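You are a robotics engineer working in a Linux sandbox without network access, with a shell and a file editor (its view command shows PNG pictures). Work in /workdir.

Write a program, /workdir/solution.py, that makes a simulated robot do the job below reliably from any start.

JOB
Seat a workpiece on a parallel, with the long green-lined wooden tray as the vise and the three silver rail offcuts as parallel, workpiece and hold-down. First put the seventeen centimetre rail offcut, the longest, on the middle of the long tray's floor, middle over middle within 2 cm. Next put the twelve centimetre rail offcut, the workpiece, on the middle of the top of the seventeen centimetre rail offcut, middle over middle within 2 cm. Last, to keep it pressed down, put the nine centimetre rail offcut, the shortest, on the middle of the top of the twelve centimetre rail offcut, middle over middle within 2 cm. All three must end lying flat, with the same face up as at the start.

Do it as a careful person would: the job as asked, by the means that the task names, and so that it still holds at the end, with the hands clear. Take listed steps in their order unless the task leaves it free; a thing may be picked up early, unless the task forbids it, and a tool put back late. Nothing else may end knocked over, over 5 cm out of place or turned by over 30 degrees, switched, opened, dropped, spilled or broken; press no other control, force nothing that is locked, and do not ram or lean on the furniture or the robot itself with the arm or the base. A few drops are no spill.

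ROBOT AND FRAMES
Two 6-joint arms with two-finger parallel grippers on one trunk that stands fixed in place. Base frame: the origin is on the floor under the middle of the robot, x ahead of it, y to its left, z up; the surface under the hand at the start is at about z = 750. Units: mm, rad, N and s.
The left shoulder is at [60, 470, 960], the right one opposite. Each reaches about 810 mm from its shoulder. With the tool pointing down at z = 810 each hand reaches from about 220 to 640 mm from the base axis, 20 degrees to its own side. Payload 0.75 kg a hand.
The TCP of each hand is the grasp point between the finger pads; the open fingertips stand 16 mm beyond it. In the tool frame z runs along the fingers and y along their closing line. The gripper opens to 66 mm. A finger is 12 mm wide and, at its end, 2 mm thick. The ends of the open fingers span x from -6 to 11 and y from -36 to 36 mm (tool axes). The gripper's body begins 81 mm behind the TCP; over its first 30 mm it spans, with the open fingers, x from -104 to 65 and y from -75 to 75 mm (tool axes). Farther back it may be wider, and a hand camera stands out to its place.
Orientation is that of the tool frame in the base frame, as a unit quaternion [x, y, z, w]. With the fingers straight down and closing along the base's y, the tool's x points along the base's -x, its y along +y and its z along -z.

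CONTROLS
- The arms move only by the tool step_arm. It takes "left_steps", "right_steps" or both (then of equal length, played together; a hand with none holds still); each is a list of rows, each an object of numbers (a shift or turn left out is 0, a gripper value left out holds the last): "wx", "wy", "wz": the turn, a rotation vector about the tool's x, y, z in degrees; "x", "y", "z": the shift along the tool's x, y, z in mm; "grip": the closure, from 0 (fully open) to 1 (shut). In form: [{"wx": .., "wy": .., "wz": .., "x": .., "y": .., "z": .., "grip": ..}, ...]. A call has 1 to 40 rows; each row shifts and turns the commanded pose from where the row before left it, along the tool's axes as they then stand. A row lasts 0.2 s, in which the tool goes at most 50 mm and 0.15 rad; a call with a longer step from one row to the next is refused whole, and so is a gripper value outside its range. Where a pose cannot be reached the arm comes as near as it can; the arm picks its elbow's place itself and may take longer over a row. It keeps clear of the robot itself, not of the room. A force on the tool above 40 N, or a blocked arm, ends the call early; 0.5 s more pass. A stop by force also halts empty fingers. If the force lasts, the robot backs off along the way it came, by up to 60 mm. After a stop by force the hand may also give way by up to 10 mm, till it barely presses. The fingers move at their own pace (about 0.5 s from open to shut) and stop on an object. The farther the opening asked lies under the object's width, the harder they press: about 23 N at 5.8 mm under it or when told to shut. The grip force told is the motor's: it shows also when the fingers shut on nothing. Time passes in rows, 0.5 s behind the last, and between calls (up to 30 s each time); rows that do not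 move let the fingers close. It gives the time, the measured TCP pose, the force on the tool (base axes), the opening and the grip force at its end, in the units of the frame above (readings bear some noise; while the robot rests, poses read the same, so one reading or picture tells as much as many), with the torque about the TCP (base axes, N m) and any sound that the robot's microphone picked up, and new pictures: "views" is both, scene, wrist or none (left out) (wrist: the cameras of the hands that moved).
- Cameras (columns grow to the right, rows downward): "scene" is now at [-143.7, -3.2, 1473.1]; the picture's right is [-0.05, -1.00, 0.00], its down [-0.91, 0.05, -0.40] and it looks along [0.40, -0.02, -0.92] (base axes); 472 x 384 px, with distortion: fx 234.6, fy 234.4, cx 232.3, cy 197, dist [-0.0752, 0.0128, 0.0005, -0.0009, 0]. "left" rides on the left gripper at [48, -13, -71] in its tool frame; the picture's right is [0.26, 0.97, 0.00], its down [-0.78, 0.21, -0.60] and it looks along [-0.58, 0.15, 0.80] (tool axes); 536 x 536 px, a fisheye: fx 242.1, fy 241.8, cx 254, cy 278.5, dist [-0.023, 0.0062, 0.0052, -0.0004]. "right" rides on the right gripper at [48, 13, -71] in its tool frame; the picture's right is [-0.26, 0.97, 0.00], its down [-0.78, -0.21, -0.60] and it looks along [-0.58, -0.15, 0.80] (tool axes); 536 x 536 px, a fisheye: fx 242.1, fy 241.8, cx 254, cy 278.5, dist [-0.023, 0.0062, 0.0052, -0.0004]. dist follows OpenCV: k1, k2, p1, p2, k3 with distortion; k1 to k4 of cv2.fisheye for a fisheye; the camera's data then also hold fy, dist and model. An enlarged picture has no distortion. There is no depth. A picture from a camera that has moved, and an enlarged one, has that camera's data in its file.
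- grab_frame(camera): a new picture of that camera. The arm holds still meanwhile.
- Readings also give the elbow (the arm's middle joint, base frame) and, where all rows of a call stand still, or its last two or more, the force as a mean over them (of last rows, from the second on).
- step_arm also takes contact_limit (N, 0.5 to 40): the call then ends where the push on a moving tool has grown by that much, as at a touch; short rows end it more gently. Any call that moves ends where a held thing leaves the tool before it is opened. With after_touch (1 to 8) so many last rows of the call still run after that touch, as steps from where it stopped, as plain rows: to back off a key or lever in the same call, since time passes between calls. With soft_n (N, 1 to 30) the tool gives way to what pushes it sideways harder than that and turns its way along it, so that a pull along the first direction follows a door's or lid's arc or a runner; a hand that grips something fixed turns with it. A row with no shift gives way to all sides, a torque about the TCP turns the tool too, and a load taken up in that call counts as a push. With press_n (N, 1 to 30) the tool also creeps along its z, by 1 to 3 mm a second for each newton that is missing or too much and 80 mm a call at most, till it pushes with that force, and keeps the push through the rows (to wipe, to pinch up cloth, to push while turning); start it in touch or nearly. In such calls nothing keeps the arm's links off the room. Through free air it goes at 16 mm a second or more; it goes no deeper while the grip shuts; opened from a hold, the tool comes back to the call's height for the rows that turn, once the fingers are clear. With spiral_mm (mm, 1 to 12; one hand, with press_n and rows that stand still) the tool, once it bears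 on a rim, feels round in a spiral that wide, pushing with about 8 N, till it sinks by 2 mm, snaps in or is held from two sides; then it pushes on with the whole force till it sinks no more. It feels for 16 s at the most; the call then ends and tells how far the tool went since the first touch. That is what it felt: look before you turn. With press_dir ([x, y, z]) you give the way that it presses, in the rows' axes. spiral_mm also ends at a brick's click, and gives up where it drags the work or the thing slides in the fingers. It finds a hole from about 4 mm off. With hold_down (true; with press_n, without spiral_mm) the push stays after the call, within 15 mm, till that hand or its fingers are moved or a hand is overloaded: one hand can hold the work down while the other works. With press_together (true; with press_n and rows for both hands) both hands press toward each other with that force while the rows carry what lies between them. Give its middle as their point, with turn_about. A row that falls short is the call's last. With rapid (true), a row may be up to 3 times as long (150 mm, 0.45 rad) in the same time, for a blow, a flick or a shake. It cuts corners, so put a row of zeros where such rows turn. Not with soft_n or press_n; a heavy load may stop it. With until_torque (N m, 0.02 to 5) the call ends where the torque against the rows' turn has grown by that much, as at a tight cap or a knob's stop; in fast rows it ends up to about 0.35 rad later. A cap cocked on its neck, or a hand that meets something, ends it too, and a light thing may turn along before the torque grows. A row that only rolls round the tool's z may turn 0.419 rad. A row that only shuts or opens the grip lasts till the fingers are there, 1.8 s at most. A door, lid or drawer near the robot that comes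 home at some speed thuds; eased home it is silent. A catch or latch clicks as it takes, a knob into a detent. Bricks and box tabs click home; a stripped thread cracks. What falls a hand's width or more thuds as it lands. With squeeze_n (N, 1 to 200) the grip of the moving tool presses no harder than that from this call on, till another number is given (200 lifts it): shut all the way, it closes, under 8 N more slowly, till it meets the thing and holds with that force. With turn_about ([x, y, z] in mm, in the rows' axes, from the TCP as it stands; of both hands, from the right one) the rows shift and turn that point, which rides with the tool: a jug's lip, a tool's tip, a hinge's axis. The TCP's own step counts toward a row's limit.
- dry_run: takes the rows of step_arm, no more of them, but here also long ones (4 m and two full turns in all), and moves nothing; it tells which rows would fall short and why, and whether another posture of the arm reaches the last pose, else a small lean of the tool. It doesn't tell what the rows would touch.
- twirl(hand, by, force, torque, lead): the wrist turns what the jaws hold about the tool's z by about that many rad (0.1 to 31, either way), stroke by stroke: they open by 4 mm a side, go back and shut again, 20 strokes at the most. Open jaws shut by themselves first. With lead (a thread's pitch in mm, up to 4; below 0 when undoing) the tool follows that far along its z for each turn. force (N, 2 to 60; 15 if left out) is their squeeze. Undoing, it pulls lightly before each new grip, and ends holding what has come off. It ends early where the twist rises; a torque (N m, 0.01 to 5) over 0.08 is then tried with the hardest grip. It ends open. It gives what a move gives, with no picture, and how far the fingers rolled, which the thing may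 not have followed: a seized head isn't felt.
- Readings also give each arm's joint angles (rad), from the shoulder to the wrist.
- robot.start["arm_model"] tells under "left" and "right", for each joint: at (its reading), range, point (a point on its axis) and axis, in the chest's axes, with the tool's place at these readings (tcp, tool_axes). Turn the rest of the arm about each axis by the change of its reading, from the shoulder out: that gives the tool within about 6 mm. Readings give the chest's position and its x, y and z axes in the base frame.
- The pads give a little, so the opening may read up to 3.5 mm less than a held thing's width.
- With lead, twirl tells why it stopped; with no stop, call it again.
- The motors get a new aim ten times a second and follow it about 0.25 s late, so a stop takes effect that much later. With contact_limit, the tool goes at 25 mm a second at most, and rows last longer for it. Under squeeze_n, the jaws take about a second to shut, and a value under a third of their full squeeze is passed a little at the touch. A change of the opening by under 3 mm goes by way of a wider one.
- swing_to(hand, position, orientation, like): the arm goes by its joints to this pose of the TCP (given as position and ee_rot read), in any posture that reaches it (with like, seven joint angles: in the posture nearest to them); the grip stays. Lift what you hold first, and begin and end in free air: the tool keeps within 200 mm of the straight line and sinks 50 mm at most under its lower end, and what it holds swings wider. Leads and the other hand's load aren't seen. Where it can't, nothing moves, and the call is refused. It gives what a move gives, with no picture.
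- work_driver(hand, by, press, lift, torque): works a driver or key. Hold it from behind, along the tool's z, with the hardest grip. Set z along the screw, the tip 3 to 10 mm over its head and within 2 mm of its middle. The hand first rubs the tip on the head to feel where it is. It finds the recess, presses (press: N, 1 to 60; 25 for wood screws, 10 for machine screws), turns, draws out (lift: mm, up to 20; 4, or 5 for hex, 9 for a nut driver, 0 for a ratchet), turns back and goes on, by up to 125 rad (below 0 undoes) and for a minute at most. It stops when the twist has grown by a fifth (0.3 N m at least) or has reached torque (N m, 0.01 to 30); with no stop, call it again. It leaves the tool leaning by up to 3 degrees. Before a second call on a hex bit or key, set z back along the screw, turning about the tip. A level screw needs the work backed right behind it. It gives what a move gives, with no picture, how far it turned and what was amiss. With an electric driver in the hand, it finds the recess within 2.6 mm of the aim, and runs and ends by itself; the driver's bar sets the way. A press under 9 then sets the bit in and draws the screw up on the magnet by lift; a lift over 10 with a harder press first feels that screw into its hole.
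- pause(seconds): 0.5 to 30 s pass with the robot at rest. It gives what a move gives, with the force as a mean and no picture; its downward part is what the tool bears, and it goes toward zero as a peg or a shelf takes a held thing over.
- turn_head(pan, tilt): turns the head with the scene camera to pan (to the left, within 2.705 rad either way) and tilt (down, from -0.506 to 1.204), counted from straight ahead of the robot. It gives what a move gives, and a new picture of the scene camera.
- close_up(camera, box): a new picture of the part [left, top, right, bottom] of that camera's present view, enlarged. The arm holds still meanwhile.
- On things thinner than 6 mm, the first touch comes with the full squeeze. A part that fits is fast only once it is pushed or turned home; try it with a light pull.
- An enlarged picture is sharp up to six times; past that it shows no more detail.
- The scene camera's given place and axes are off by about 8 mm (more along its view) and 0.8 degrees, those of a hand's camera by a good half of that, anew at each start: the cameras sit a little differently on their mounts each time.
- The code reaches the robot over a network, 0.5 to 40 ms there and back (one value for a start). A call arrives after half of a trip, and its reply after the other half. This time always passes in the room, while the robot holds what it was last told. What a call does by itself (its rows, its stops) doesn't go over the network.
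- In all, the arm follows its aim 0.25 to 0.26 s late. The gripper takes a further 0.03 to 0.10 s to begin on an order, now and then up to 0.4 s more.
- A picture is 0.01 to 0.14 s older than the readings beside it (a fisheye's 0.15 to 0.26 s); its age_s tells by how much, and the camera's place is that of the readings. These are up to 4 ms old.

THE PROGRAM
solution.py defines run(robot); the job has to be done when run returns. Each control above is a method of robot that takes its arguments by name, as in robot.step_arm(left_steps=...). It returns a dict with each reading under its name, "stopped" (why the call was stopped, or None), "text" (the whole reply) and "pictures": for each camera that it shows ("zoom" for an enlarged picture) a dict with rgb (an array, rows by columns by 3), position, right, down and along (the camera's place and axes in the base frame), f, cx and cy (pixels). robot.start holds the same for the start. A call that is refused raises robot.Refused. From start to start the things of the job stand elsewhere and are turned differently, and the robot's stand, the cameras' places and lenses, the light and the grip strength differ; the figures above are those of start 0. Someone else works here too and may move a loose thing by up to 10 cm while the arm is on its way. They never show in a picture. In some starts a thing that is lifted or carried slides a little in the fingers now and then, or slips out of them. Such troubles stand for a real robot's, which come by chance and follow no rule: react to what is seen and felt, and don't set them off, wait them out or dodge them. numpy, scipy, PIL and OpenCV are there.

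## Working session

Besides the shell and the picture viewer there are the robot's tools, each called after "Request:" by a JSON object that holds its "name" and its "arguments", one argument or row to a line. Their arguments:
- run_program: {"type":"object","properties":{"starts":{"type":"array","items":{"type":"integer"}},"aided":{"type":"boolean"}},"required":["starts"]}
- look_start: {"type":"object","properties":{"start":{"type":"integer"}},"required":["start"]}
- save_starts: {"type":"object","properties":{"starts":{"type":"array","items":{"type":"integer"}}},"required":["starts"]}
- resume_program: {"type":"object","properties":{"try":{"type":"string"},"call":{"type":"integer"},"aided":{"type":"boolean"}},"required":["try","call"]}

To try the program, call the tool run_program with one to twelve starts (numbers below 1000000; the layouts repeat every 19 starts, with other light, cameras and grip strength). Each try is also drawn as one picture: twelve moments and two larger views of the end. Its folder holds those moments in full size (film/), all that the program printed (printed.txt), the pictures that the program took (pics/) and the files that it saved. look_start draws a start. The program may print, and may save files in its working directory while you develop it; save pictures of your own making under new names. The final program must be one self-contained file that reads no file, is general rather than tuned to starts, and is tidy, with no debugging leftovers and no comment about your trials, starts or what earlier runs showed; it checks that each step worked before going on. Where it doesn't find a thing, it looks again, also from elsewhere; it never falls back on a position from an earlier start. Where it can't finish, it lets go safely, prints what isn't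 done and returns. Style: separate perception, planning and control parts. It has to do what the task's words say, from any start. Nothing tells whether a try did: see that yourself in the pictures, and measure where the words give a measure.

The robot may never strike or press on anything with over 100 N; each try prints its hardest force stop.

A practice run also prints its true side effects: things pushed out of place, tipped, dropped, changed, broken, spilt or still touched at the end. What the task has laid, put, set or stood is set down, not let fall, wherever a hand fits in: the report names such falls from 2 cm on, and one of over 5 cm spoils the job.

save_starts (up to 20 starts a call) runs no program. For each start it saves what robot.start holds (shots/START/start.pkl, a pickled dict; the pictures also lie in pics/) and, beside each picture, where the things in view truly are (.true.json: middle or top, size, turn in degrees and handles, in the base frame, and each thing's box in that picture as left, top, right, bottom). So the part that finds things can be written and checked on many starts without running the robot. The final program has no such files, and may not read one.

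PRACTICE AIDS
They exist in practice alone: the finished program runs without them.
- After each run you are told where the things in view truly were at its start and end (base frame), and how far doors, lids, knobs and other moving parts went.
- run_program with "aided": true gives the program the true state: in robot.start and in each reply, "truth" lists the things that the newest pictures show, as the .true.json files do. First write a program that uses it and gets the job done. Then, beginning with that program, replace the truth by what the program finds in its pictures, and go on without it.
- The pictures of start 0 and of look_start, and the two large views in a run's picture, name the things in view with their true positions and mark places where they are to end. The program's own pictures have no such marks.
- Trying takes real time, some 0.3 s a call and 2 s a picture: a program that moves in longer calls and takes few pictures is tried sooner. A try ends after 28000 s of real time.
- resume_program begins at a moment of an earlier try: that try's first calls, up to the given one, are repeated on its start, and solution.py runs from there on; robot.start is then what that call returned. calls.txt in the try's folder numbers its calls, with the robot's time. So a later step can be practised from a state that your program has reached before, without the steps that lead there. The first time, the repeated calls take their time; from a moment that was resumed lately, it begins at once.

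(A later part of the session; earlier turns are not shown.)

```bash
cd /workdir; cat dev/p0_head.py dev/p1_perc.py
```

```text
"""Seat a workpiece on a parallel: stack three rail offcuts in the middle of the long tray.

The head camera finds the tray and the rails roughly. The hand cameras then fit models of
them to the edges in their pictures and guide each grasp and each set-down.

Lengths are mm and angles rad. A pose is a 4x4 matrix. A rail's frame lies in its middle and
the tray's in the middle of its floor, each with x along its length and z up.
"""
from dataclasses import dataclass, replace
from itertools import islice, product

import cv2
import numpy as np
from scipy.ndimage import gaussian_filter1d, maximum_filter1d
from scipy.optimize import least_squares
from scipy.spatial.transform import Rotation

LENGTHS = (170, 120, 90)            # the rails, from the bottom of the stack up
SIDE = 25.0                         # a rail's width and height
HALF = SIDE / 2
SLOT = 3.6                          # half the width of the slot in each face of a rail
TABLE_Z = 750.0
FLOOR_Z = 755.0                     # the tray's floor
FLOOR_HALF = (117.0, 57.0)
TRAY_HALF = (125.0, 65.0)
RIM = 11.0                          # the rim's height over the floor
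JAW_MAX = 66.0
DEG = np.pi / 180
FLIP = np.diag([-1.0, -1.0, 1.0, 1.0])   # a rail or the tray, end for end


class Trouble(Exception):
    """A step did not work; the text tells what was seen or felt."""


# ----------------------------------------------------------------------------- geometry

def make_pose(position=(0, 0, 0), turn=(0, 0, 0)):
    """The pose of a position and a rotation vector."""
    pose = np.eye(4)
    pose[:3, :3] = cv2.Rodrigues(np.array(turn, float))[0]
    pose[:3, 3] = position
    return pose


def level_pose(position, heading):
    return make_pose(position, (0, 0, heading))


def inverse(pose):
    result = np.eye(4)
    result[:3, :3] = pose[:3, :3].T
    result[:3, 3] = -pose[:3, :3].T @ pose[:3, 3]
    return result


def carry(pose, points):
    """Points given in the frame of the pose, in the outer frame."""
    return np.asarray(points, float) @ pose[:3, :3].T + pose[:3, 3]


def raised(pose, height):
    return make_pose((0, 0, height)) @ pose


def heading_of(pose):
    return np.arctan2(pose[1, 0], pose[0, 0])


def tilt_of(pose):
    return np.arccos(np.clip(pose[2, 2], -1, 1))


def levelled(pose):
    return level_pose(pose[:3, 3], heading_of(pose))


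def aligned(pose, other):
    """The pose or its end-for-end twin, whichever points more like the other pose."""
    return pose if pose[:3, 0] @ other[:3, 0] >= 0 else pose @ FLIP


def turn_between(start, goal):
    """The rotation vector, in the outer frame, that turns start into goal."""
    return Rotation.from_matrix(goal[:3, :3] @ start[:3, :3].T).as_rotvec()


def distance(one, other):
    """The horizontal distance of two poses."""
    return float(np.hypot(*(one[:2, 3] - other[:2, 3])))


def straight_path(start, goal, step, turn_step):
    """Evenly spaced poses after start, up to and with goal."""
    shift, turn = goal[:3, 3] - start[:3, 3], turn_between(start, goal)
    count = max(1, int(np.ceil(max(np.linalg.norm(shift) / step,
                                   np.linalg.norm(turn) / turn_step))))
    path = []
    for part in np.arange(1, count + 1) / count:
        pose = make_pose(turn=turn * part) @ start
        pose[:3, 3] = start[:3, 3] + shift * part
        path.append(pose)
    return path


def grid(*axes):
    """All combinations of the values, one in each row."""
    return np.array(list(product(*axes)), float)


# --------------------------------------------------------------------------- perception

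# Outline of a fingertip as the hand camera sees it: tool x, distance behind the pad, tool z.
FINGER_OUTLINE = np.array([(-5.6, 0, -8.0), (-1.3, 0, 16.0), (8.0, 0, 16.0),
                           (8.0, 2.8, 16.0), (13.3, 11.8, -8.0)])
FISHEYE_RADIUS = 262                # px; a hand camera's picture is dark beyond
FAINTEST_EDGE = 0.05                # step in log brightness that still counts as an edge
FAINTEST_END = 0.035                # step at a rail's end over another rail; gloss stays below it
FAINTEST_LINING = 0.09              # step to the tray's green; a wall's shade stays below it
BARE_SLOPE = 0.025                  # log brightness per mm; grain and gloss stay below it


@dataclass
class Play:
    """How a rail may lie off the pose at which it is expected, and what proves it there."""
    offsets: np.ndarray             # the shifts and turns that are tried
    slack: tuple                    # how far beyond them it may be off: along, up, and in pitch
    ends: int                       # how many of its ends must show
    least_merit: float


LYING = Play(grid(np.linspace(-20, 20, 15), np.linspace(-9, 9, 15), np.linspace(-9, 9, 7),
                  [0], [0], np.linspace(-3, 3, 3) * DEG), (20, 8, 6 * DEG), 1, 0.78)
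GRIPPED = Play(grid([0], np.linspace(-3, 3, 7), np.linspace(-10, 4, 8),
                    [0], np.linspace(-15, 15, 11) * DEG, [0]), (0.5, 8, 6 * DEG), 0, 0.7)
STACKED = Play(grid(np.linspace(-12, 12, 13), np.linspace(-7, 7, 15), [0],
                    [0], [0], np.linspace(-6, 6, 7) * DEG), (20, 1, 0.3 * DEG), 1, 0.75)


def sample(image, pixels):
    """The image's values at these pixels, which may come in any shape."""
    flat = pixels.reshape(-1, 2).astype(np.float32)
    padded = np.resize(flat, (-(-len(flat) // 1024), 1024, 2))
    values = cv2.remap(image, padded, None, cv2.INTER_LINEAR, borderMode=cv2.BORDER_REPLICATE)
    layers = image.shape[2:]
    return values.reshape(-1, *layers)[:len(flat)].reshape(pixels.shape[:-1] + layers)


class View:
    """A picture with its lens and its camera's pose."""

    def __init__(self, picture):
        axes = np.column_stack([picture["right"], picture["down"], picture["along"]])
        self.pose = make_pose(picture["position"], Rotation.from_matrix(axes).as_rotvec())
        self.focal = np.array([picture["f"], picture.get("fy", picture["f"])])
        self.centre = np.array([picture["cx"], picture["cy"]])
        self.fisheye = picture.get("model") == "fisheye"
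        self.dist = np.array(picture.get("dist", np.zeros(5)), float)
        colours = cv2.GaussianBlur(np.asarray(picture["rgb"], np.float32), (0, 0), 0.9)
        self.red, self.green, self.blue = cv2.split(np.log(colours + 12))
        self.light = np.log(colours.min(axis=2) + 12)      # silver outshines any colour here
        self.colour = np.ptp([self.red, self.green, self.blue], axis=0)
        self.outline = np.dstack([self.light, -0.5 * self.light, -self.colour])   # on any ground
        self.clear = np.zeros_like(self.light)      # 1 where nothing hides the table
        self.clear[2:-2, 2:-2] = 1
        if self.fisheye:
            rows, columns = np.indices(self.light.shape)
            outside = np.hypot(columns - self.centre[0], rows - self.centre[1]) > FISHEYE_RADIUS
            self.clear[outside] = 0

    def project(self, points):
        """The pixels of points in the base frame."""
        local = (np.asarray(points, float) - self.pose[:3, 3]) @ self.pose[:3, :3]
        if self.fisheye:
            radius = np.hypot(local[..., 0], local[..., 1]) + 1e-9
            angle = np.arctan2(radius, local[..., 2])
            flat = local[..., :2] * (angle * self._stretch(angle) / radius)[..., None]
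        else:
            flat = local[..., :2] / np.maximum(local[..., 2:], 1.0)
            square = (flat ** 2).sum(axis=-1, keepdims=True)
            flat = flat * (1 + self.dist[0] * square + self.dist[1] * square ** 2)
        return flat * self.focal + self.centre

    def _stretch(self, angle):
        return np.polyval([*self.dist[3::-1], 1], np.minimum(angle, 1.3) ** 2)

    def sees(self, pixels):
        return sample(self.clear, pixels) > 0.99

    def hide(self, corners):
        """Marks the convex body with these corners as standing in the way of the view."""
        share = np.linspace(0, 1, 8)[:, None, None, None]
        pixels = self.project(share * corners[:, None] + (1 - share) * corners[None])
        hull = cv2.convexHull(pixels.reshape(-1, 2).astype(np.int32))
        cv2.fillConvexPoly(self.clear, hull, 0)
        cv2.polylines(self.clear, [hull], True, 0, 5)

    def plan_pixels(self, frame, xs, ys):
        """The pixels of a grid in the frame's xy plane, with x down the rows."""
        x, y = np.meshgrid(xs, ys, indexing="ij")
        return self.project(carry(frame, np.stack([x, y, np.zeros_like(x)], axis=-1)))


@dataclass
class Edges:
    """Points on a thing's straight edges, in its own frame."""
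    points: np.ndarray
    along: np.ndarray
    rising: np.ndarray              # across the edge, toward its side of higher values
    group: np.ndarray

    @staticmethod
    def of(lines, spacing):
        """Samples lines given as (start, end, rising, group)."""
        rows = []
        for start, end, rising, group in lines:
            start, end = np.array(start, float), np.array(end, float)
            length = np.linalg.norm(end - start)
            count = max(4, int(length / spacing))
            rows += [(start + (end - start) * (i + 0.5) / count, (end - start) / length,
                      rising, group) for i in range(count)]
        return Edges(*map(np.array, zip(*rows)))

    def in_view(self, view, pose):
        """Each point's pixel, its edge's normal in the picture, and pixels per mm across it."""
        pixels = view.project(carry(pose, self.points))
        tangent = view.project(carry(pose, self.points + self.along)) - pixels
        normal = tangent[:, ::-1] * (1, -1) / np.linalg.norm(tangent, axis=1, keepdims=True)
        scale = ((view.project(carry(pose, self.points + self.rising)) - pixels) * normal).sum(1)
        return pixels, normal * np.sign(scale)[:, None], np.abs(scale)


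@dataclass
class Fit:
    pose: np.ndarray
    support: dict                   # per group of edges, the share of points borne out
    shown: dict                     # per group of edges, the share of points in view


def rail_edges(length, spacing=4.0):
    """The borders of the two bright bands on top of a rail."""
    end = length / 2
    lines = []
    for side in (-1, 1):
        for y, rising, group in ((HALF, -1, "side"), (SLOT, 1, "slot")):
            lines.append(((2 - end, side * y, HALF), (end - 2, side * y, HALF),
                          (0, side * rising, 0), group))
        for x, group in ((-end, "back"), (end, "front")):
            lines.append(((x, side * (SLOT + 1), HALF), (x, side * (HALF - 1), HALF),
                          (-np.sign(x), 0, 0), group))
    return Edges.of(lines, spacing)


def tray_edges(eye):
    """The border of the green as seen from eye (tray frame): a wall's foot, or the rim's top."""
    lines = []
    for axis, side in product((0, 1), (-1, 1)):
        outward, along = np.eye(3)[axis] * side, np.eye(3)[1 - axis]
        middle = outward * FLOOR_HALF[axis]
        if eye @ outward > FLOOR_HALF[axis]:
            middle[2] = RIM - 1
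        reach = along * (FLOOR_HALF[1 - axis] - 8)
        lines.append((middle - reach, middle + reach, -outward, ("end", "side")[axis]))
    return Edges.of(lines, 3.0)


def finger_outline(width, side):
    x, behind, z = FINGER_OUTLINE.T
    return np.column_stack([x, side * (width / 2 + behind), z])


def finger_edges(width):
    lines = []
    for side in (-1, 1):
        heel, far, near, outer, back = finger_outline(width, side)
        lines += [(heel, far, (-1, 0, 0), side), (far, near, (0, -side, 0), side),
                  (outer, back, (1, 0, 0), side)]
    return Edges.of(lines, 1.2)


def hide_fingers(view, tool, width):
    for side in (-1, 1):
        heel, far, near, outer, back = finger_outline(width, side)
        roots = [far + 3 * (heel - far), outer + 3 * (back - outer) + (8, 0, 0)]
        view.hide(carry(tool, [far, near, outer, *roots]))


def hide_rail(view, rail, length):
    view.hide(carry(rail, grid((-length / 2, length / 2), (-HALF, HALF), (-HALF, HALF))))


def nearest_edges(image, pixels, normal, reach):
    """How far along its normal (px) each pixel's edge lies, and how strong it is there."""
    steps = np.arange(-reach.max() - 1.5, reach.max() + 1.6, 0.5)
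    line = pixels[:, None] + normal[:, None] * steps[:, None]
    beside = (normal[:, ::-1] * (1.2, -1.2))[:, None]
    profile = sum(sample(image, line + k * beside) for k in (-1, 0, 1)) / 3
    rise, steps = np.atleast_3d(profile[:, 4:] - profile[:, :-4]).max(axis=2), steps[2:-2]
    weight = np.clip(1 - 0.5 * (steps / reach[:, None]) ** 2, 0, 1)
    weight[np.abs(steps) > reach[:, None]] = 0
    peak = (rise[:, 1:-1] >= rise[:, :-2]) & (rise[:, 1:-1] > rise[:, 2:])
    merit = (np.sqrt(np.maximum(rise, 0)) * weight)[:, 1:-1] * peak
    rows, best = np.arange(len(pixels)), merit.argmax(axis=1)
    before, at, after = (rise[rows, best + k] for k in range(3))
    fraction = np.clip(0.5 * (after - before) / np.maximum(2 * at - before - after, 1e-6), -1, 1)
    return steps[best + 1] + 0.5 * fraction, np.where(merit[rows, best] > 0, at, 0)


def fit_edges(view, image, edges, guess, spread, reaches, faintest=FAINTEST_EDGE):
    """Moves a model from its guessed pose onto the edges of the image.

    spread tells how far the guess may be off along and about the model's own axes, reaches
    how far (mm) from the model edges are sought in each round.
    """
    spread, state, pose = np.array(spread, float), np.zeros(6), guess

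    def pose_at(values):
        return guess @ make_pose(*np.split(values * spread, 2))

    def misfit(values):
        off = ((view.project(carry(pose_at(values), edges.points[used])) - aim) * across).sum(1)
        return np.concatenate([off * np.sqrt(weight), values * 1.5])

    for reach in reaches:
        pixels, normal, scale = edges.in_view(view, pose)
        span = np.clip(reach * scale, 2.0, 30.0)
        offset, strength = nearest_edges(image, pixels, normal, span)
        used = view.sees(pixels) & (strength > faintest)
        if used.sum() < 12:
            break
        aim, across = (pixels + normal * offset[:, None])[used], normal[used]
        weight = np.ones(used.sum())
        for _ in range(3):
            state = least_squares(misfit, state, method="lm", max_nfev=30).x
            off = misfit(state)[:-6] / np.sqrt(weight)
            weight = 1 / (1 + (off / (0.3 * span[used])) ** 2) ** 2
        pose = pose_at(state)
    pixels, normal, scale = edges.in_view(view, pose)
    offset, strength = nearest_edges(image, pixels, normal, np.clip(1.5 * scale, 2.5, 30.0))
    shown = view.sees(pixels)
    good = shown & (strength > faintest) & (np.abs(offset) < np.maximum(1.2, 0.8 * scale))
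    groups = {name: edges.group == name for name in set(edges.group.tolist())}
    support = {name: good[of].sum() / max(shown[of].sum(), 1) for name, of in groups.items()}
    return Fit(pose, support, {name: shown[of].mean() for name, of in groups.items()})


def best_match(view, image, edges, guess, offsets):
    """The guess, shifted and turned by that offset which best puts the model on edges."""
    poses = np.array([guess @ make_pose(offset[:3], offset[3:]) for offset in offsets])
    smooth = cv2.GaussianBlur(image, (0, 0), 1.5)
    sizes = {name: (edges.group == name).sum() for name in set(edges.group.tolist())}
    weight = np.array([sizes[name] ** -0.5 for name in edges.group.tolist()])
    normal = edges.in_view(view, guess)[1]
    pixels = view.project(np.einsum("kij,nj->kni", poses[:, :3, :3], edges.points)
                          + poses[:, None, :3, 3])
    rise = sample(smooth, pixels + 2 * normal) - sample(smooth, pixels - 2 * normal)
    merit = np.tanh(np.atleast_3d(rise).max(axis=2) / 0.2) * view.sees(pixels)
    return poses[(merit @ weight).argmax()]


def see_fingers(view, tool, width):
    """The tool's pose that puts the fingertips where the picture shows them, or None."""
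    edges = finger_edges(width)
    offsets = grid(range(-12, 13), range(-10, 11), range(-10, 13, 2), [0], [0], [0])
    guess = best_match(view, view.green, edges, tool, offsets)
    fit = fit_edges(view, view.green, edges, guess, (4, 4, 4, *[0.3 * DEG] * 3), (2, 1.5, 1))
    return fit.pose if min(fit.support.values()) > 0.6 else None


def guess_tray(view, middle, reach):
    """The level pose for which most green-to-wood borders around middle vote."""
    step = 2.0
    ticks = np.arange(-reach, reach + step, step)
    pixels = view.plan_pixels(make_pose((*middle, FLOOR_Z)), ticks, ticks)
    greenness = np.minimum(view.green - view.red, view.green - view.blue)
    green = cv2.GaussianBlur((sample(greenness, pixels) > 0.17).astype(np.float32), (0, 0), 1.5)
    wood = (sample(view.red - view.blue, pixels) > 0.2) & view.sees(pixels)
    slope = np.stack(np.gradient(green), axis=-1)
    border = (np.abs(green - 0.5) < 0.2) & (cv2.dilate(wood.astype(np.uint8), np.ones((5, 5))) > 0)
    points = ticks[np.argwhere(border)]
    inward = slope[border] / (np.linalg.norm(slope[border], axis=1, keepdims=True) + 1e-9)
    best, best_votes = None, 60
    for heading in np.arange(0, np.pi, 1.5 * DEG):
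        axes = level_pose((0, 0, 0), heading)[:2, :2]
        local, facing = points @ axes, inward @ axes
        place, votes, among = np.zeros(2), 0, np.ones(len(points), bool)
        for axis in (1, 0):
            voters = among & (np.abs(facing[:, axis]) > 0.96)
            asked = local[voters, axis] + np.sign(facing[voters, axis]) * FLOOR_HALF[axis]
            tally = np.histogram(asked, np.append(ticks, ticks[-1] + step) - step / 2)[0]
            tally = gaussian_filter1d(tally.astype(float), 2.5) * 2.5 * np.sqrt(2 * np.pi)
            place[axis], votes = ticks[tally.argmax()], votes + tally.max()
            among = np.abs(local[:, axis] - place[axis]) < FLOOR_HALF[axis]
        if votes > best_votes:
            best, best_votes = level_pose((*(middle + axes @ place), FLOOR_Z), heading), votes
    return best


def fit_tray(view, guess, slack, reaches, needs_end=True):
    """The tray's pose near the guess, or None. slack: how far height and tilt may be off.

    The stack may hide much of one side; the ends then make up for it. Where no end is needed
    and they are hardly in view, the tray keeps its place along its length.
    """
    edges = tray_edges(carry(inverse(guess), view.pose[:3, 3]))
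    in_view = view.sees(edges.in_view(view, guess)[0])
    endless = not needs_end and in_view[edges.group == "end"].mean() < 0.3
    spread = 0.5 if endless else 30, 30, slack[0], slack[1], slack[1], 10 * DEG
    fit = fit_edges(view, view.green - view.red, edges, guess, spread, reaches, FAINTEST_LINING)
    ends = fit.support["end"] * fit.shown["end"]
    sides = fit.shown["side"] > 0.15 and fit.support["side"] > 0.65 - ends / 5
    return fit.pose if sides and (endless or ends > 0.06 and fit.support["end"] > 0.45) else None


def find_tray(view, middle, reach, slack):
    guess = guess_tray(view, np.array(middle, float), reach)
    return None if guess is None else fit_tray(view, guess, slack, (15, 10, 6, 3, 2))


def stripe_evidence(plan):
    """Per cell of a plan (1 mm cells), how much the row around it looks like a rail's top."""
    rise = np.tanh(gaussian_filter1d(plan, 1.0, axis=1, order=1) / 0.05)
    up, down = maximum_filter1d(rise, 3, axis=1), maximum_filter1d(-rise, 3, axis=1)
    outer = np.minimum(np.roll(up, 12, axis=1), np.roll(down, -12, axis=1))
    slot = np.minimum(np.roll(down, 3, axis=1), np.roll(up, -3, axis=1))
    return 0.55 * outer + 0.45 * slot


def stripe_candidates(view, middle, z, reach, most=8):
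    """Level poses, in the plane at height z, of places that look like part of a rail's top."""
    ticks = np.arange(-reach, reach + 1.0)
    pixels = view.plan_pixels(make_pose((*middle, z)), ticks, ticks)
    grey = (view.sees(pixels) & (sample(view.colour, pixels) < 0.4)).astype(np.float32)
    plan = np.dstack([sample(view.light, pixels), cv2.blur(grey, (15, 15))])
    size, found = int(2.83 * reach) | 1, []
    for heading in np.arange(0, np.pi, 4 * DEG):
        axes = level_pose((0, 0, 0), heading)[:2, :2]
        back = np.column_stack([axes[::-1, ::-1], reach - axes[::-1].sum(axis=1) * (size // 2)])
        turned = cv2.warpAffine(plan, back, (size, size),
                                flags=cv2.INTER_LINEAR | cv2.WARP_INVERSE_MAP)
        merit = stripe_evidence(cv2.blur(turned[..., 0], (1, 9))) * (turned[..., 1] > 0.8)
        merit = cv2.blur(merit, (1, 70))
        for cell in np.argwhere((merit > 0.5) & (merit == cv2.dilate(merit, np.ones((41, 9))))):
            place = middle + axes @ (cell - size // 2)
            found.append((merit[tuple(cell)], level_pose((*place, z), heading)))
    kept = []
    for _, pose in sorted(found, key=lambda entry: -entry[0]):
        offsets = (np.abs(carry(inverse(other), pose[:3, 3])) for other in kept)
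        if len(kept) < most and not any(x < 45 and y < 6 for x, y, _ in offsets):
            kept.append(pose)
    return kept


def sloped(view, stripe, slope):
    """The pose that climbs by this angle and that the view shows on the same line as the stripe."""
    along, across = stripe[:3, 0] + (0, 0, np.tan(slope)), stripe[:3, 1]
    normal = np.cross(stripe[:3, 0], stripe[:3, 3] - view.pose[:3, 3])
    x, y, z = along - across * (along @ normal) / (across @ normal)
    pitch = make_pose(turn=(0, -np.arctan2(z, np.hypot(x, y)), 0))
    return level_pose(stripe[:3, 3], np.arctan2(y, x)) @ pitch


def slide_to_ends(view, stripe, length, scales):
    """The pose of a rail of this length on a stripe; it may look smaller or larger by scales."""
    best, best_merit = None, -np.inf
    xs, ys = np.arange(-220, 221.0), np.arange(-18, 19.0)
    bands = (np.abs(ys) > SLOT + 1) & (np.abs(ys) < HALF - 1)
    for turn in np.arange(-4, 4.1, 1.0) * DEG:
        frame = stripe @ level_pose((0, 0, 0), turn)
        plan = sample(view.light, view.plan_pixels(frame, xs, ys))
        total = np.cumsum(stripe_evidence(cv2.blur(plan, (1, 3)))[:, len(ys) // 2])
        rise = np.tanh(gaussian_filter1d(plan[:, bands].mean(axis=1), 1.2, order=1) / 0.08)
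        for span in sorted({round(length * scale) for scale in scales}):
            first = np.arange(len(xs) // 2 - span, len(xs) // 2)
            last = first + span
            beyond = total[first - 3] - total[first - 18] + total[last + 18] - total[last + 3]
            ends = np.maximum(rise, -rise / 2)[first] + np.maximum(-rise, rise / 2)[last]
            merit = 2 * (total[last] - total[first]) / span - beyond / 30 + ends / 2
            if merit.max() > best_merit:
                best_merit, best = merit.max(), frame.copy()
                top = carry(frame, (xs[first[merit.argmax()]] + span / 2, 0, 0))
                eye = view.pose[:3, 3]
                best[:3, 3] = eye + (top - eye) * length / span - HALF * frame[:3, 2]
    return best


def fit_rail(view, image, guess, length, slack, reaches):
    """Fits a rail near the guess. slack: how far it may be off along, up, and in pitch."""
    along, up, pitch = slack
    return fit_edges(view, image, rail_edges(length), guess,
                     (along, 20, up, 0.1 * DEG, pitch, 10 * DEG), reaches)


def rail_merit(fit, ends):
    """From 0 to 1, how well the picture bears out a rail and so many of its ends."""
    tips = sorted((fit.support[end] * (fit.shown[end] > 0.4) for end in ("back", "front")),
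                  reverse=True)[:ends]
    if fit.shown["side"] < 0.2 or min([fit.support["side"], *tips]) < 0.5:
        return 0.0
    lines = 0.6 * fit.support["side"] + 0.4 * fit.support["slot"]
    return 0.75 * lines + 0.25 * np.mean(tips) if tips else lines


def find_rails(view, middle, reach, tops, lengths, slopes=(0,)):
    """The poses, by length, of the rails around middle whose top lies near one of tops."""
    scales = np.arange(0.88, 1.13, 0.04) if view.fisheye else np.arange(0.96, 1.09, 0.03)
    slack = 20, 8, (6 if view.fisheye else 0.5) * DEG
    candidates = []
    for top in tops:
        stripes = stripe_candidates(view, np.array(middle), top, reach)
        for stripe, length, slope in product(stripes, lengths, slopes):
            guess = slide_to_ends(view, sloped(view, stripe, slope), length, scales)
            fit = fit_rail(view, view.outline, guess, length, slack, (4, 3, 2, 1.5))
            candidates.append((rail_merit(fit, ends=2), length, fit.pose))
    found = {}
    for merit, length, pose in sorted(candidates, key=lambda entry: -entry[0]):
        if merit > (0.88 if tilt_of(pose) < 10 * DEG else 0.92) and pose[2, 3] > TABLE_Z - 25:
            found.setdefault(length, pose)
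    return found


def track_rail(view, guess, length, play):
    """The pose of a rail that is within this play of the guess, or None.

    A fit may be drawn to the edge of a rail beneath, so the guess itself competes too.
    """
    def merit(fit):
        return 10 * rail_merit(fit, play.ends) + rail_merit(fit, play.ends + 1)

    image = view.light if play is STACKED else view.outline
    match = best_match(view, image, rail_edges(length), guess, play.offsets)
    fits = [fit_rail(view, image, start, length, play.slack, reaches)
            for start, reaches in ((guess, (3, 2, 1.5)), (match, (3, 2, 1.5)), (guess, ()))]
    best = max(fits, key=merit)
    return best.pose if rail_merit(best, play.ends) > play.least_merit else None


def shows_ends(view, rail, length):
    """Whether some edge, bright or dark, crosses a rail's top near each of its ends in view."""
    top, bands = raised(rail, HALF), (-10, -8, -6, 6, 8, 10)
    for end in (-length / 2, length / 2):
        pixels = view.plan_pixels(top, end + np.arange(-5, 6), bands)
        profile = sample(view.outline, pixels).mean(axis=1)
        if view.sees(pixels).all() and np.abs(profile[2:] - profile[:-2]).max() < FAINTEST_END:
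            return False
    return True


def find_stacked(view, seat, length):
    """The pose of a rail on this seat, or None.

    From above, the rail below looks much the same; but it runs on where this one would end,
    and a fit that may sink goes down to it.
    """
    rail = track_rail(view, seat, length, STACKED)
    if rail is None or not shows_ends(view, rail, length):
        return None
    free = fit_rail(view, view.light, rail, length, (20, 15, 0.3 * DEG), (4, 3, 2, 1.5))
    return rail if abs(free.pose[2, 3] - seat[2, 3]) < HALF else None


def is_missing(view, rail, length):
    """Whether the view shows that a rail, of which little may be in sight, is not there."""
    fit = fit_edges(view, view.light, rail_edges(length, 1.0), rail,
                    (3, 3, 0.3, 0.1 * DEG, 0.1 * DEG, 0.1 * DEG), (4, 3, 2))
    return fit.shown["side"] * length > 4 and sum(fit.support.values()) < 1


def is_bare(view, frame, half_length, half_width):
    """Whether no edge of anything crosses this rectangle of the frame's xy plane."""
    pixels = view.plan_pixels(frame, np.arange(-half_length, half_length + 1.0),
                              np.arange(-half_width, half_width + 1.0))
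    plans = (cv2.GaussianBlur(sample(channel, pixels), (0, 0), 2)
             for channel in (view.red, view.green, view.blue))
    steepest = max(np.hypot(*np.gradient(plan)).max() for plan in plans)
    return view.sees(pixels).all() and steepest < BARE_SLOPE
```

```bash
cd /workdir; cat dev/p2_plan.py; sed -n 1,330p dev/p3_ctrl.py
```

```text
# ----------------------------------------------------------------------------- planning

PAD = np.array([3.0, 0.0, 6.0])     # the middle of the pads' contact, in the tool frame
DOWN = np.diag([-1.0, 1.0, -1.0, 1.0])   # fingers down, camera looking ahead along x
SHOULDER, ELBOW, WRIST = 1, 2, 4    # places in the list of an arm's six joints
ROOM, LEAST_ROOM = 0.095, 0.06      # that a plan leaves to the joints' stops
PITCHES = np.array([0, 5, 10, 15, 20, 25, 30, -5, -10]) * DEG
LEANS = np.arange(0, 31, 5) * DEG
APPROACH = 110.0                    # the hand comes and goes along its fingers for so long
CARRY_GAP = 22.0                    # between a carried rail and the top of the stack
HOVER_GAP = 11.0                    # under a rail that is being lined up with its seat
LOWEST_CARRY = TABLE_Z + 42 + HALF  # clears the small things on the table
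SPOT_GAP = 40.0                     # from the tray's wall to a rail that is laid aside


class Chain:
    """An arm's kinematics, from the model that the robot gives."""

    def __init__(self, model, chest):
        self.live = [i for i, axis in enumerate(model["axis"]) if any(axis)]
        axes = np.array(model["axis"])[self.live] @ chest[:3, :3].T
        self.axes = axes / np.linalg.norm(axes, axis=1, keepdims=True)
        self.points = carry(chest, np.array(model["point"])[self.live])
        self.rest = np.array(model["at"])[self.live]
        self.low, self.high = np.array(model["range"])[self.live].T
        turn = Rotation.from_matrix(np.array(model["tool_axes"]).T).as_rotvec()
        self.tool = chest @ make_pose(model["tcp"], turn)
        self.shoulder = self.points[SHOULDER]
        self.wrist = carry(inverse(self.tool), self.points[WRIST])
        links = np.diff(self.points[[SHOULDER, ELBOW, WRIST]], axis=0)
        self.span = np.linalg.norm(links, axis=1).sum()

    def _links(self, joints):
        links = [np.eye(4)]
        for axis, point, angle in zip(self.axes, self.points, joints - self.rest):
            step = make_pose(turn=axis * angle)
            step[:3, 3] = point - step[:3, :3] @ point
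            links.append(links[-1] @ step)
        return np.array(links[1:])

    def pose(self, joints):
        return self._links(joints)[-1] @ self.tool

    def solve(self, pose, seed):
        """The joint angles near seed that give this pose, or None."""
        if np.linalg.norm(carry(pose, self.wrist) - self.shoulder) > self.span:
            return None
        joints = np.array(seed, float)
        for _ in range(30):
            links = self._links(joints)
            now = links[-1] @ self.tool
            error = np.concatenate([pose[:3, 3] - now[:3, 3], 200 * turn_between(now, pose)])
            if np.abs(error).max() < 0.02:
                return (joints + np.pi) % (2 * np.pi) - np.pi
            axes = np.einsum("kij,kj->ki", links[:, :3, :3], self.axes)
            points = np.einsum("kij,kj->ki", links[:, :3, :3], self.points) + links[:, :3, 3]
            jacobian = np.hstack([np.cross(axes, now[:3, 3] - points), 200 * axes]).T
            step = np.linalg.lstsq(jacobian, error, rcond=1e-4)[0]
            joints += step * min(1, 0.4 / np.abs(step[:-1]).max(initial=1e-9))
        return None

    def allows(self, joints, room):
        """Whether the joints keep this room to their stops and from being stretched out."""
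        return (joints is not None and min(joints[ELBOW] - 0.3, joints[WRIST]) > 5 * room
                and (joints > self.low + room).all() and (joints < self.high - room).all())


@dataclass
class Plan:
    """How one arm moves a rail from start to goal. The hand faces along the rail's x."""
    arm: "Arm"
    start: np.ndarray
    goal: np.ndarray
    seat: np.ndarray                # where the rail belongs in the end; the goal may be a stop
    room: float                     # that the joints keep to their stops
    pitch: float                    # the fingers point ahead by this much, to reach farther
    lean: float = 0.0               # and aside at the start, to get under the robot's deck
    askew: float = 35 * DEG         # the least angle at which the rail crosses the tray's rim

    @property
    def to_seat(self):
        return distance(self.goal, self.seat) < 1

    def hand(self, rail, back=0.0):
        """The hand's pose that grips this rail's middle, or one so far back from it."""
        grip = make_pose((0, 0, 2.5 + 14 * np.tan(abs(self.lean))), (0, -self.pitch, 0))
        return rail @ grip @ DOWN @ make_pose(-PAD - (0, 0, back))

    @property
    def taken(self):
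        """The rail's pose once the fingers, which may lean, have turned it square to them."""
        return self.start @ make_pose(turn=(self.lean, 0, 0))

    def aloft(self, rail):
        """The pose over this one at which the rail is carried: low, but clear of the stack."""
        level = round((self.seat[2, 3] - FLOOR_Z - HALF) / SIDE)
        axis = np.outer(np.linspace(-0.5, 0.5, 21), (LENGTHS[level], 0, 0))
        local = np.abs(carry(inverse(self.seat) @ rail, axis))
        heights = [LOWEST_CARRY, self.start[2, 3] + CARRY_GAP]
        for below, length in enumerate(LENGTHS[:level]):
            gap = np.hypot(np.maximum(local[:, 0] - length / 2, 0), local[:, 1] / 2).min()
            over = self.seat[2, 3] - (level - below - 1) * SIDE + CARRY_GAP
            heights.append(over - max(gap - HALF, 0))
        return at_height(rail, max(heights))

    def stops(self):
        """The corners of the rail's way, up to one from which the camera sees the tray's end.

        A rail that slips and lands along an edge rolls onto another face. So it crosses the
        rim at an angle, and it comes over the stack lengthwise.
        """
        stops = [self.goal @ make_pose((-20 - 150 * self.pitch, 0, 0))] if self.to_seat else []
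        if stops and self.seat[2, 3] > FLOOR_Z + SIDE and distance(self.start, self.seat) > 40:
            stops.insert(0, self.goal @ make_pose((-TRAY_HALF[0] - 25, 0, 0)))
        stops = stops or [self.goal]
        lifted = levelled(self.taken @ make_pose((0, 0, APPROACH)))
        stops = [lifted, *across_rim(lifted, stops[0], self.seat, self.askew), *stops]
        return [self.aloft(stop) for stop in stops]

    def way(self):
        """The carried rail's poses, close together, through all the stops."""
        stops = self.stops()
        legs = (straight_path(start, goal, 18, 0.08) for start, goal in zip(stops, stops[1:]))
        return [stops[0], *(self.aloft(rail) for leg in legs for rail in leg)]

    def route(self):
        """The hand's poses, from the approach to the retreat."""
        rails = [self.taken, *self.stops(), self.aloft(self.goal), self.goal]
        return [self.hand(self.taken, APPROACH), *map(self.hand, rails),
                self.hand(self.goal, APPROACH)]

    def strain(self):
        """How awkward the arm's postures are on the route; inf if it cannot take them."""
        postures = []
        for hand in self.route():
            postures.append(self.arm.posture(hand, postures[-1] if postures else None, self.room))
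            if postures[-1] is None:
                return np.inf
        postures = np.array(postures)
        if np.abs(np.diff(postures, axis=0)).max() > 0.9 * np.pi:
            return np.inf
        roll = postures[:, -1]
        return (max(6 * self.pitch, -12 * self.pitch) + 1 / postures[:, ELBOW].min()
                + 0.15 * np.abs(roll).max() + 0.2 * np.abs(np.diff(roll)).sum())


def at_height(pose, z):
    return level_pose((*pose[:2, 3], z), heading_of(pose))


def across_rim(start, goal, tray, angle):
    """The pose, if one is needed, that turns a rail across the rim where its way leads in."""
    for pose in straight_path(start, at_height(goal, start[2, 3]), 4, 1):
        local = inverse(tray) @ pose
        inside = TRAY_HALF - np.abs(local[:2, 3])
        if inside.min() > 12:
            break
        if inside.min() > 4:
            wall = inside.argmin()
            nose_in = -np.sign(local[wall, 3] * local[wall, 1])
            lacking = angle - np.arcsin(-np.sign(local[wall, 3]) * local[wall, 0])
            turned = pose @ level_pose((0, 0, 0), nose_in * lacking)
            return [turned] if 0 < lacking < 1.8 * angle else []
    return []


def vantage(arm, point, height):
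    """A hand pose from which the camera sees this point, clear of the fingers, or None."""
    way = np.asarray(point) - arm.chain.shoulder[:2]
    facing = level_pose((*point, TABLE_Z), np.arctan2(way[1], way[0]))
    for pitch in np.arange(0, 51, 5) * DEG:
        hand = facing @ make_pose(turn=(0, -pitch, 0)) @ make_pose((38, 0, height)) @ DOWN
        if arm.posture(hand, room=ROOM) is not None:
            return hand
    return None


def transfers(arms, start, goal, seat, room=ROOM):
    """The ways, easiest first, in which these arms can carry a rail from start to goal."""
    plans = []
    for arm, first, last in product(arms, (start, start @ FLIP), (goal, goal @ FLIP)):
        pitched = (Plan(arm, first, last, seat, room, pitch) for pitch in PITCHES)
        plans += islice((plan for plan in pitched if plan.strain() < np.inf), 1)
    return sorted(plans, key=Plan.strain)


def relays(arm, arms, start, spots, seat, room):
    """The ways, easiest first, to those spots from which one of the arms can reach the seat."""
    pairs = []
    for spot in spots:
        there = transfers([arm], start, spot, seat, room)[:1]
        pairs += product(there, transfers(arms, spot, seat, seat, room)[:1] if there else [])
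    return [there for there, _ in sorted(pairs, key=lambda pair: sum(map(Plan.strain, pair)))]


def first_workable(plans, passed=0):
    """The first plan that keeps clear of the robot, leaning away from it if need be, or None.

    So many plans are passed over and come last.
    """
    plans = list(np.roll(plans[:4], -passed))
    tight = [replace(plan, askew=0.0, lean=-plan.start[0, 1] * angle,
                     pitch=max(plan.pitch - plan.start[0, 0] * angle, PITCHES.min()))
             for angle, plan in product(LEANS, plans)]
    for plan in plans + tight:
        if plan.strain() < np.inf and plan.arm.keeps_clear(plan.route()):
            return plan
    return None


def spots_around_tray():
    """Poses in the tray's frame where a rail might be laid on the table, next to a wall."""
    spots = []
    for quarter, side in product((0, 1), (0, 2)):
        wall = level_pose((0, 0, TABLE_Z + HALF - FLOOR_Z), (quarter + side) * np.pi / 2)
        slides = np.arange(-90, 91, 30) if quarter == 0 else (-30, 0, 30)
        spots += [wall @ make_pose((x, TRAY_HALF[1 - quarter] + SPOT_GAP, 0)) for x in slides]
    return spots


def is_seated(rail, seat):
    """Whether a rail lies flat on its seat, well within the job's 2 cm and safe from tipping."""
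    along, across, up = np.abs(carry(inverse(seat), rail[:3, 3]))
    return along < 13 and across < 6 and up < 7 and tilt_of(rail) < 6 * DEG


def resting(rail):
    """A measured rail, taken as level unless it clearly lies aslant."""
    return levelled(rail) if tilt_of(rail) < 6 * DEG else rail


def misalignment(rail, seat):
    """How far (mm) a rail over its seat is off across it, or in the lie of its ends."""
    local = np.abs(inverse(seat) @ rail)
    return max(local[0, 3] / 2, local[1, 3], 40 * local[1, 0], 30 * local[2, 0])


# ------------------------------------------------------------------------------ control

APPROACH_WIDTH = 40.0               # the opening with which the fingers go down beside a rail
RELEASE_WIDTH = 54.0
FIRM = 30.0                         # N; the squeeze that squares a rail, and feels it land
LIGHT = 7.0                         # N; ample to carry a rail, and hardly flicks one that slips
SAFE_Z = 885.0                      # the empty hand travels at or above this height
STILL = [{}] * 3                    # rows in which the arm comes to rest
STEADY, SLOW = (20.0, 0.09), (8.0, 0.04)    # mm and rad in a row
PARK = (300.0, 400.0, 1030.0)       # for the left hand; out of the head camera's way
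HEAD_TILES = ((410, 0), (410, -320), (410, 320))
LOOKOUTS = ((270, 0), (340, -270), (340, 270), (460, 0), (490, -270), (490, 270))
VIEWPOINTS = ((0, 0, 180), (-70, 0, 210), (0, 0, 240), (0, 55, 210), (0, -55, 210), (70, 0, 210))
SLOPES = np.array([0, -15, 15, -30, 30, -45, 45]) * DEG     # at which a fallen rail is sought
MOST_ROUNDS = 20


class Friction:
    """How far each joint's aim must lead it: an offset, and a drag in the way it moves."""
    SCATTER = np.array([2, 4, 8, 3, 5, 4]) / 1000       # of the lead, from move to move
    LEAST_MOVE = np.array([2, 3, 2, 2, 2, 2]) / 1000

    def __init__(self, chain):
        self.chain = chain
        self.values = np.array([(0, 3), (-29, 21), (-6, 8), (0, 3), (0, 3), (0, 3)]) / 1000
        doubt = np.array([(3, 3), (10, 8), (8, 5), (5, 3), (5, 3), (5, 3)]) / 1000
        self.doubt = np.array([np.diag(row ** 2) for row in doubt])

    def _terms(self, joints, way):
        """What offset and drag are multiplied by; the shoulder bears more at a long reach."""
        load = np.hypot(*(self.chain.pose(joints)[:2, 3] - self.chain.shoulder[:2])) / 500
        terms = np.column_stack([np.ones(len(way)), way])
        terms[SHOULDER] *= load, 0.4 + 0.6 * load
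        return terms

    def lead(self, joints, way):
        return (self._terms(joints, way) * self.values).sum(axis=1)

    def aims(self, joints, aim, path):
        """The aims that lead the joints along the path, and the way that each moved last."""
        reached, aim, way, aims = joints.copy(), aim.copy(), np.zeros(len(joints)), []
        for waypoint in path:
            moving = np.abs(waypoint - reached) > self.LEAST_MOVE
            way[moving] = np.sign(waypoint - reached)[moving]
            reached[moving] = waypoint[moving]
            aim[moving] = (waypoint + self.lead(waypoint, way))[moving]
            aims.append(aim.copy())
        return aims, way

    def learn(self, before, joints, aim, way):
        """A Kalman step with the lead that is left after a free move."""
        travel = np.abs(joints - before)[[SHOULDER, ELBOW]].max()
        drift = np.diag((np.array([0.008, 0.002]) * (travel + 0.12)) ** 2)
        for joint in np.flatnonzero(way):
            doubt, terms = self.doubt[joint] + drift, self._terms(joints, way)[joint]
            gain = doubt @ terms / (terms @ doubt @ terms + self.SCATTER[joint] ** 2)
            self.values[joint] += gain * (aim[joint] - joints[joint] - terms @ self.values[joint])
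            self.values[joint, 1] = max(self.values[joint, 1], 0)
            self.doubt[joint] = doubt - np.outer(gain, terms @ doubt)


class Arm:
    """One soft arm. Its poses are those of the fingers, corrected by what its camera saw."""

    def __init__(self, robot, side):
        self.robot, self.side = robot, side
        start = robot.start
        turn = Rotation.from_matrix(np.array(start["chest axes"]).T).as_rotvec()
        self.chain = Chain(start["arm_model"][side], make_pose(start["chest position"], turn))
        self.friction = Friction(self.chain)
        self.forget()
        self.parked = False
        self.held = None            # the pose of a gripped rail, in the hand's frame
        self.way = []               # that rail's poses, from the place where it lay on
        self.falls = 0              # how often a rail has left the fingers
        self._note(start)
        self.aim = self.joints

    def forget(self):
        """Drops the corrections that the camera gave."""
        self.mount, self.tilt, self.rise = np.eye(4), np.eye(4), 0.0
        self.fingers_seen = False

    def _note(self, reply):
        turn = Rotation.from_quat(reply[f"{self.side}_ee_rot"]).as_rotvec()
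        self.reading = make_pose(reply[f"{self.side}_position"], turn)
        self.width = reply[f"{self.side}_width"]
        told = np.array(reply[f"{self.side}_joint angles"])[self.chain.live]
        solved = self.chain.solve(self.reading, told)
        self.joints = told if solved is None else solved

    @property
    def tool(self):
        pose = self.tilt @ self.reading
        pose[:3, 3] = self.reading[:3, 3] + (0, 0, self.rise)
        return pose

    @property
    def hand(self):
        return self.tool @ self.mount

    @property
    def rail(self):
        return self.hand @ self.held

    def posture(self, hand, seed=None, room=0.03):
        """The joint angles that put the hand there, or None."""
        tool = hand @ inverse(self.mount)
        reading = self.tilt.T @ tool
        reading[:3, 3] = tool[:3, 3] - (0, 0, self.rise)
        joints = self.chain.solve(reading, self.chain.rest if seed is None else seed)
        return joints if self.chain.allows(joints, room) else None

    def _reach(self, hand, seed=None):
        joints = self.posture(hand, seed)
        if joints is None:
            raise Trouble(f"the {self.side} arm does not reach {np.round(hand[:3, 3])}")
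        return joints

    def _straight(self, hands, pace):
        postures = [self.joints]
        for start, goal in zip([self.hand, *hands], hands):
            for waypoint in straight_path(start, goal, *pace):
                postures.append(self._reach(waypoint, postures[-1]))
        return postures[1:]

    def _swing(self, hand, step, turn_step):
        goal, way = self._reach(hand), np.linalg.norm(hand[:3, 3] - self.hand[:3, 3])
        count = 1 + int(max(way / step, np.abs(goal - self.joints).max() / turn_step))
        return list(np.linspace(self.joints, goal, count + 1)[1:])

    def _rows(self, aims, step, turn_step):
        poses = [self.chain.pose(self.aim)]
        for aim in aims:
            poses += straight_path(poses[-1], self.chain.pose(aim), step, turn_step)
        rows = []
        for before, after in zip(poses, poses[1:]):
            change = inverse(before) @ after
            values = [*change[:3, 3], *np.degrees(turn_between(np.eye(4), change))]
            rows.append(dict(zip(("x", "y", "z", "wx", "wy", "wz"), map(float, values))))
        return rows

    def _play(self, rows, views="none", **options):
        for first in range(0, len(rows), 40):
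            steps = {f"{self.side}_steps": rows[first:first + 40]}
            reply = self.robot.step_arm(views=views, **steps, **options)
            self._note(reply)
            if reply["stopped"]:
                self.aim = self.joints
                raise Trouble(f"the {self.side} arm was stopped ({reply['stopped']})")
        return reply

    def _follow(self, path, free=True):
        """Leads the joints along a path. After a free move the friction is known better."""
        before, height = self.joints, self.reading[2, 3]
        aims, way = self.friction.aims(before, self.aim, path)
        rows, self.aim, self.parked = self._rows(aims, 48, 0.145), aims[-1], False
        self._play(rows + STILL)
        wanted = self.chain.pose(path[-1])[2, 3]
        if free and wanted < min(height, self.reading[2, 3], SAFE_Z - 50) - 10:
            raise Trouble(f"something holds the {self.side} hand up")
        if free:
            self.friction.learn(before, self.joints, self.aim, way)

    def relax(self):
        """Takes the aim back to where the hand is, so that it presses on nothing."""
        aim = self.joints + self.friction.lead(self.joints, np.zeros(len(self.joints)))
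        rows, self.aim = self._rows([aim], 48, 0.145), aim
        self._play(rows + STILL)

    def miss(self, hand):
        """How far the hand is from this pose; across the fingers counts most."""
        return np.linalg.norm(carry(inverse(hand), self.hand[:3, 3]) * (0.5, 1, 0.67))

    def move(self, hand, pace, tolerance, via=()):
        """Moves the hand straight to this pose and corrects what the soft joints leave."""
        for hands in ([*via, hand], [hand], [hand]):
            self._follow(self._straight(hands, pace))
            if self.miss(hand) < tolerance:
                return
        if self.miss(hand) > tolerance + 6:
            raise Trouble(f"the {self.side} hand does not get to {np.round(hand[:3, 3])}")

    def bring(self, rail, pace, tolerance, via=()):
        """Moves the gripped rail to this pose."""
        hand = inverse(self.held)
        self.move(rail @ hand, pace, tolerance, [pose @ hand for pose in via])

    def shift(self, hand, pace):
        """Moves the hand straight to about this pose, which may begin or end in touch."""
        self._follow(self._straight([hand], pace), free=False)

    def withdraw(self, z, pace=STEADY):
        """Backs the hand off along its fingers to this height, or as far as the arm reaches."""
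        for height in np.arange(z - self.hand[2, 3], 10, -10):
            goal = self.hand @ make_pose((0, 0, height / self.hand[2, 2]))
            if self.posture(goal, self.joints) is not None:
                self.shift(goal, pace)
                return

    def travel(self, hand):
        """Takes the empty hand up and over to a high pose, by its joints."""
        self.withdraw(SAFE_Z)
        self._follow(self._swing(hand, 35, 0.1))

    def park(self):
        """Takes the hand out of the way. An absolute move, so the aim is known exactly again."""
        if self.parked:
            return
        self.withdraw(SAFE_Z + 40)
        pose = make_pose(np.array(PARK) * (1, np.sign(self.chain.shoulder[1]), 1)) @ DOWN
        aim, like = self.chain.solve(pose, self.chain.rest), np.zeros(7)
        like[self.chain.live] = aim
        self._note(self.robot.swing_to(hand=self.side, position=pose[:3, 3].tolist(),
                                       orientation=[0, 1, 0, 0], like=like.tolist()))
        self.aim, self.parked = aim, True
        self.jaws(APPROACH_WIDTH)

    def keeps_clear(self, route):
        """Whether the robot lets the hand take this route, and go a little nearer and lower."""
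        path = self._swing(route[0], 400, 1.0)
        for hand in route[1:]:
            path.append(self.posture(make_pose((-3, 0, -4)) @ hand, path[-1]))
            if path[-1] is None:
                return False
        reply = self.robot.dry_run(**{f"{self.side}_steps": self._rows(path, 1000, 2)})
        return "fall short" not in reply["text"]

    def jaws(self, width):
        if abs(width - self.width) > 2:
            self._play([{"grip": 1 - width / JAW_MAX}, {}], squeeze_n=FIRM)

    def squeeze(self, force):
        self._play([{}], squeeze_n=force)

    def lower(self, rail, depth=14):
        """Lowers the gripped rail through this pose. Tells whether something came to bear it."""
        self.squeeze(FIRM)
        for height in np.arange(4, -depth - 1, -2.0):
            goal, before = raised(rail @ inverse(self.held), height), self.hand[2, 3]
            self.shift(goal, (4, 0.02))
            sunk, left = before - self.hand[2, 3], self.hand[2, 3] - goal[2, 3]
            if sunk < 1 and left > (2.5 if height <= 0 else 6):
                return True
        return False

    def set_down(self, rail, width):
        if not self.lower(rail):
            raise Trouble("nothing bears the rail where it should rest")
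        self.release(width)

    def release(self, width):
        self.relax()
        self.jaws(width)
        self.held = None
        self.withdraw(self.hand[2, 3] + 30, SLOW)
        self.withdraw(self.hand[2, 3] + 40)

    def let_go(self):
        """Frees the hand, and tells where its rail is. One still gripped goes back its way."""
        self._play(STILL)
        if self.width > SIDE - 6:
            rest, *way = self.way
            back = way[np.argmin([distance(self.rail, pose) for pose in way])::-1]
            self.shift(raised(self.hand, max(back[0][2, 3] - self.rail[2, 3], 0)), SLOW)
            self.bring(back[-1], STEADY, 3, back[:-1])
            self.bring(rest @ make_pose((0, 0, 2 * HOVER_GAP)), SLOW, 2)
            self.lower(rest, rest[2, 3] - TABLE_Z + 4)
            self.release(APPROACH_WIDTH)
        else:
            rest, self.held = at_height(self.rail, TABLE_Z + HALF), None
            self.falls += 1
        return levelled(rest)

    def look(self):
        """A view from the hand's camera, with the fingers masked."""
        view = View(self._play([{}], views="wrist")["pictures"][self.side])
        view.pose = self.tool @ inverse(self.reading) @ view.pose
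        if not self.fingers_seen and self.held is None:
            fingers = see_fingers(view, self.tool, self.width)
            if fingers is not None:
                self.mount, self.fingers_seen = inverse(self.tool) @ fingers, True
        hide_fingers(view, self.hand, self.width)
        return view

    def true_up(self, view, tray):
        """Corrects the hand and its view so that the tray, as seen, stands level at its height."""
        to_tool = inverse(self.tool)
        self.tilt = make_pose(turn=turn_between(tray, levelled(tray))) @ self.tilt
        self.rise += FLOOR_Z - (self.tool @ to_tool @ tray)[2, 3]
        view.pose = self.tool @ to_tool @ view.pose
        return levelled(self.tool @ to_tool @ tray)


class Job:
    """What is known of the bench, and the steps that build the stack."""

    def __init__(self, robot):
        self.robot = robot
        self.arms = [Arm(robot, "left"), Arm(robot, "right")]
        self.tray = None
        self.tray_seen_by = None    # each arm sees it a few mm elsewhere
        self.level = 0              # how many rails are seated
        self.seats = [make_pose((0, 0, HALF))]      # by level, in the tray's frame
        self.stack_in_doubt = False
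        self.loose = {}             # the other rails' poses, by length
        self.vacant = []            # where the head saw a rail and a hand found none
        self.attempts = [0] * len(LENGTHS)          # by level
        self.balked = None          # the arm that found no way to move the rail that is due

    @property
    def done(self):
        return self.level == len(LENGTHS)

    @property
    def length(self):
        """The length of the rail that is due."""
        return LENGTHS[self.level]

    @property
    def falls(self):
        return sum(arm.falls for arm in self.arms)

    @property
    def detours(self):
        """How many ways to pass over in the due step: what fails twice is done another way."""
        return self.attempts[self.level] // 2
```

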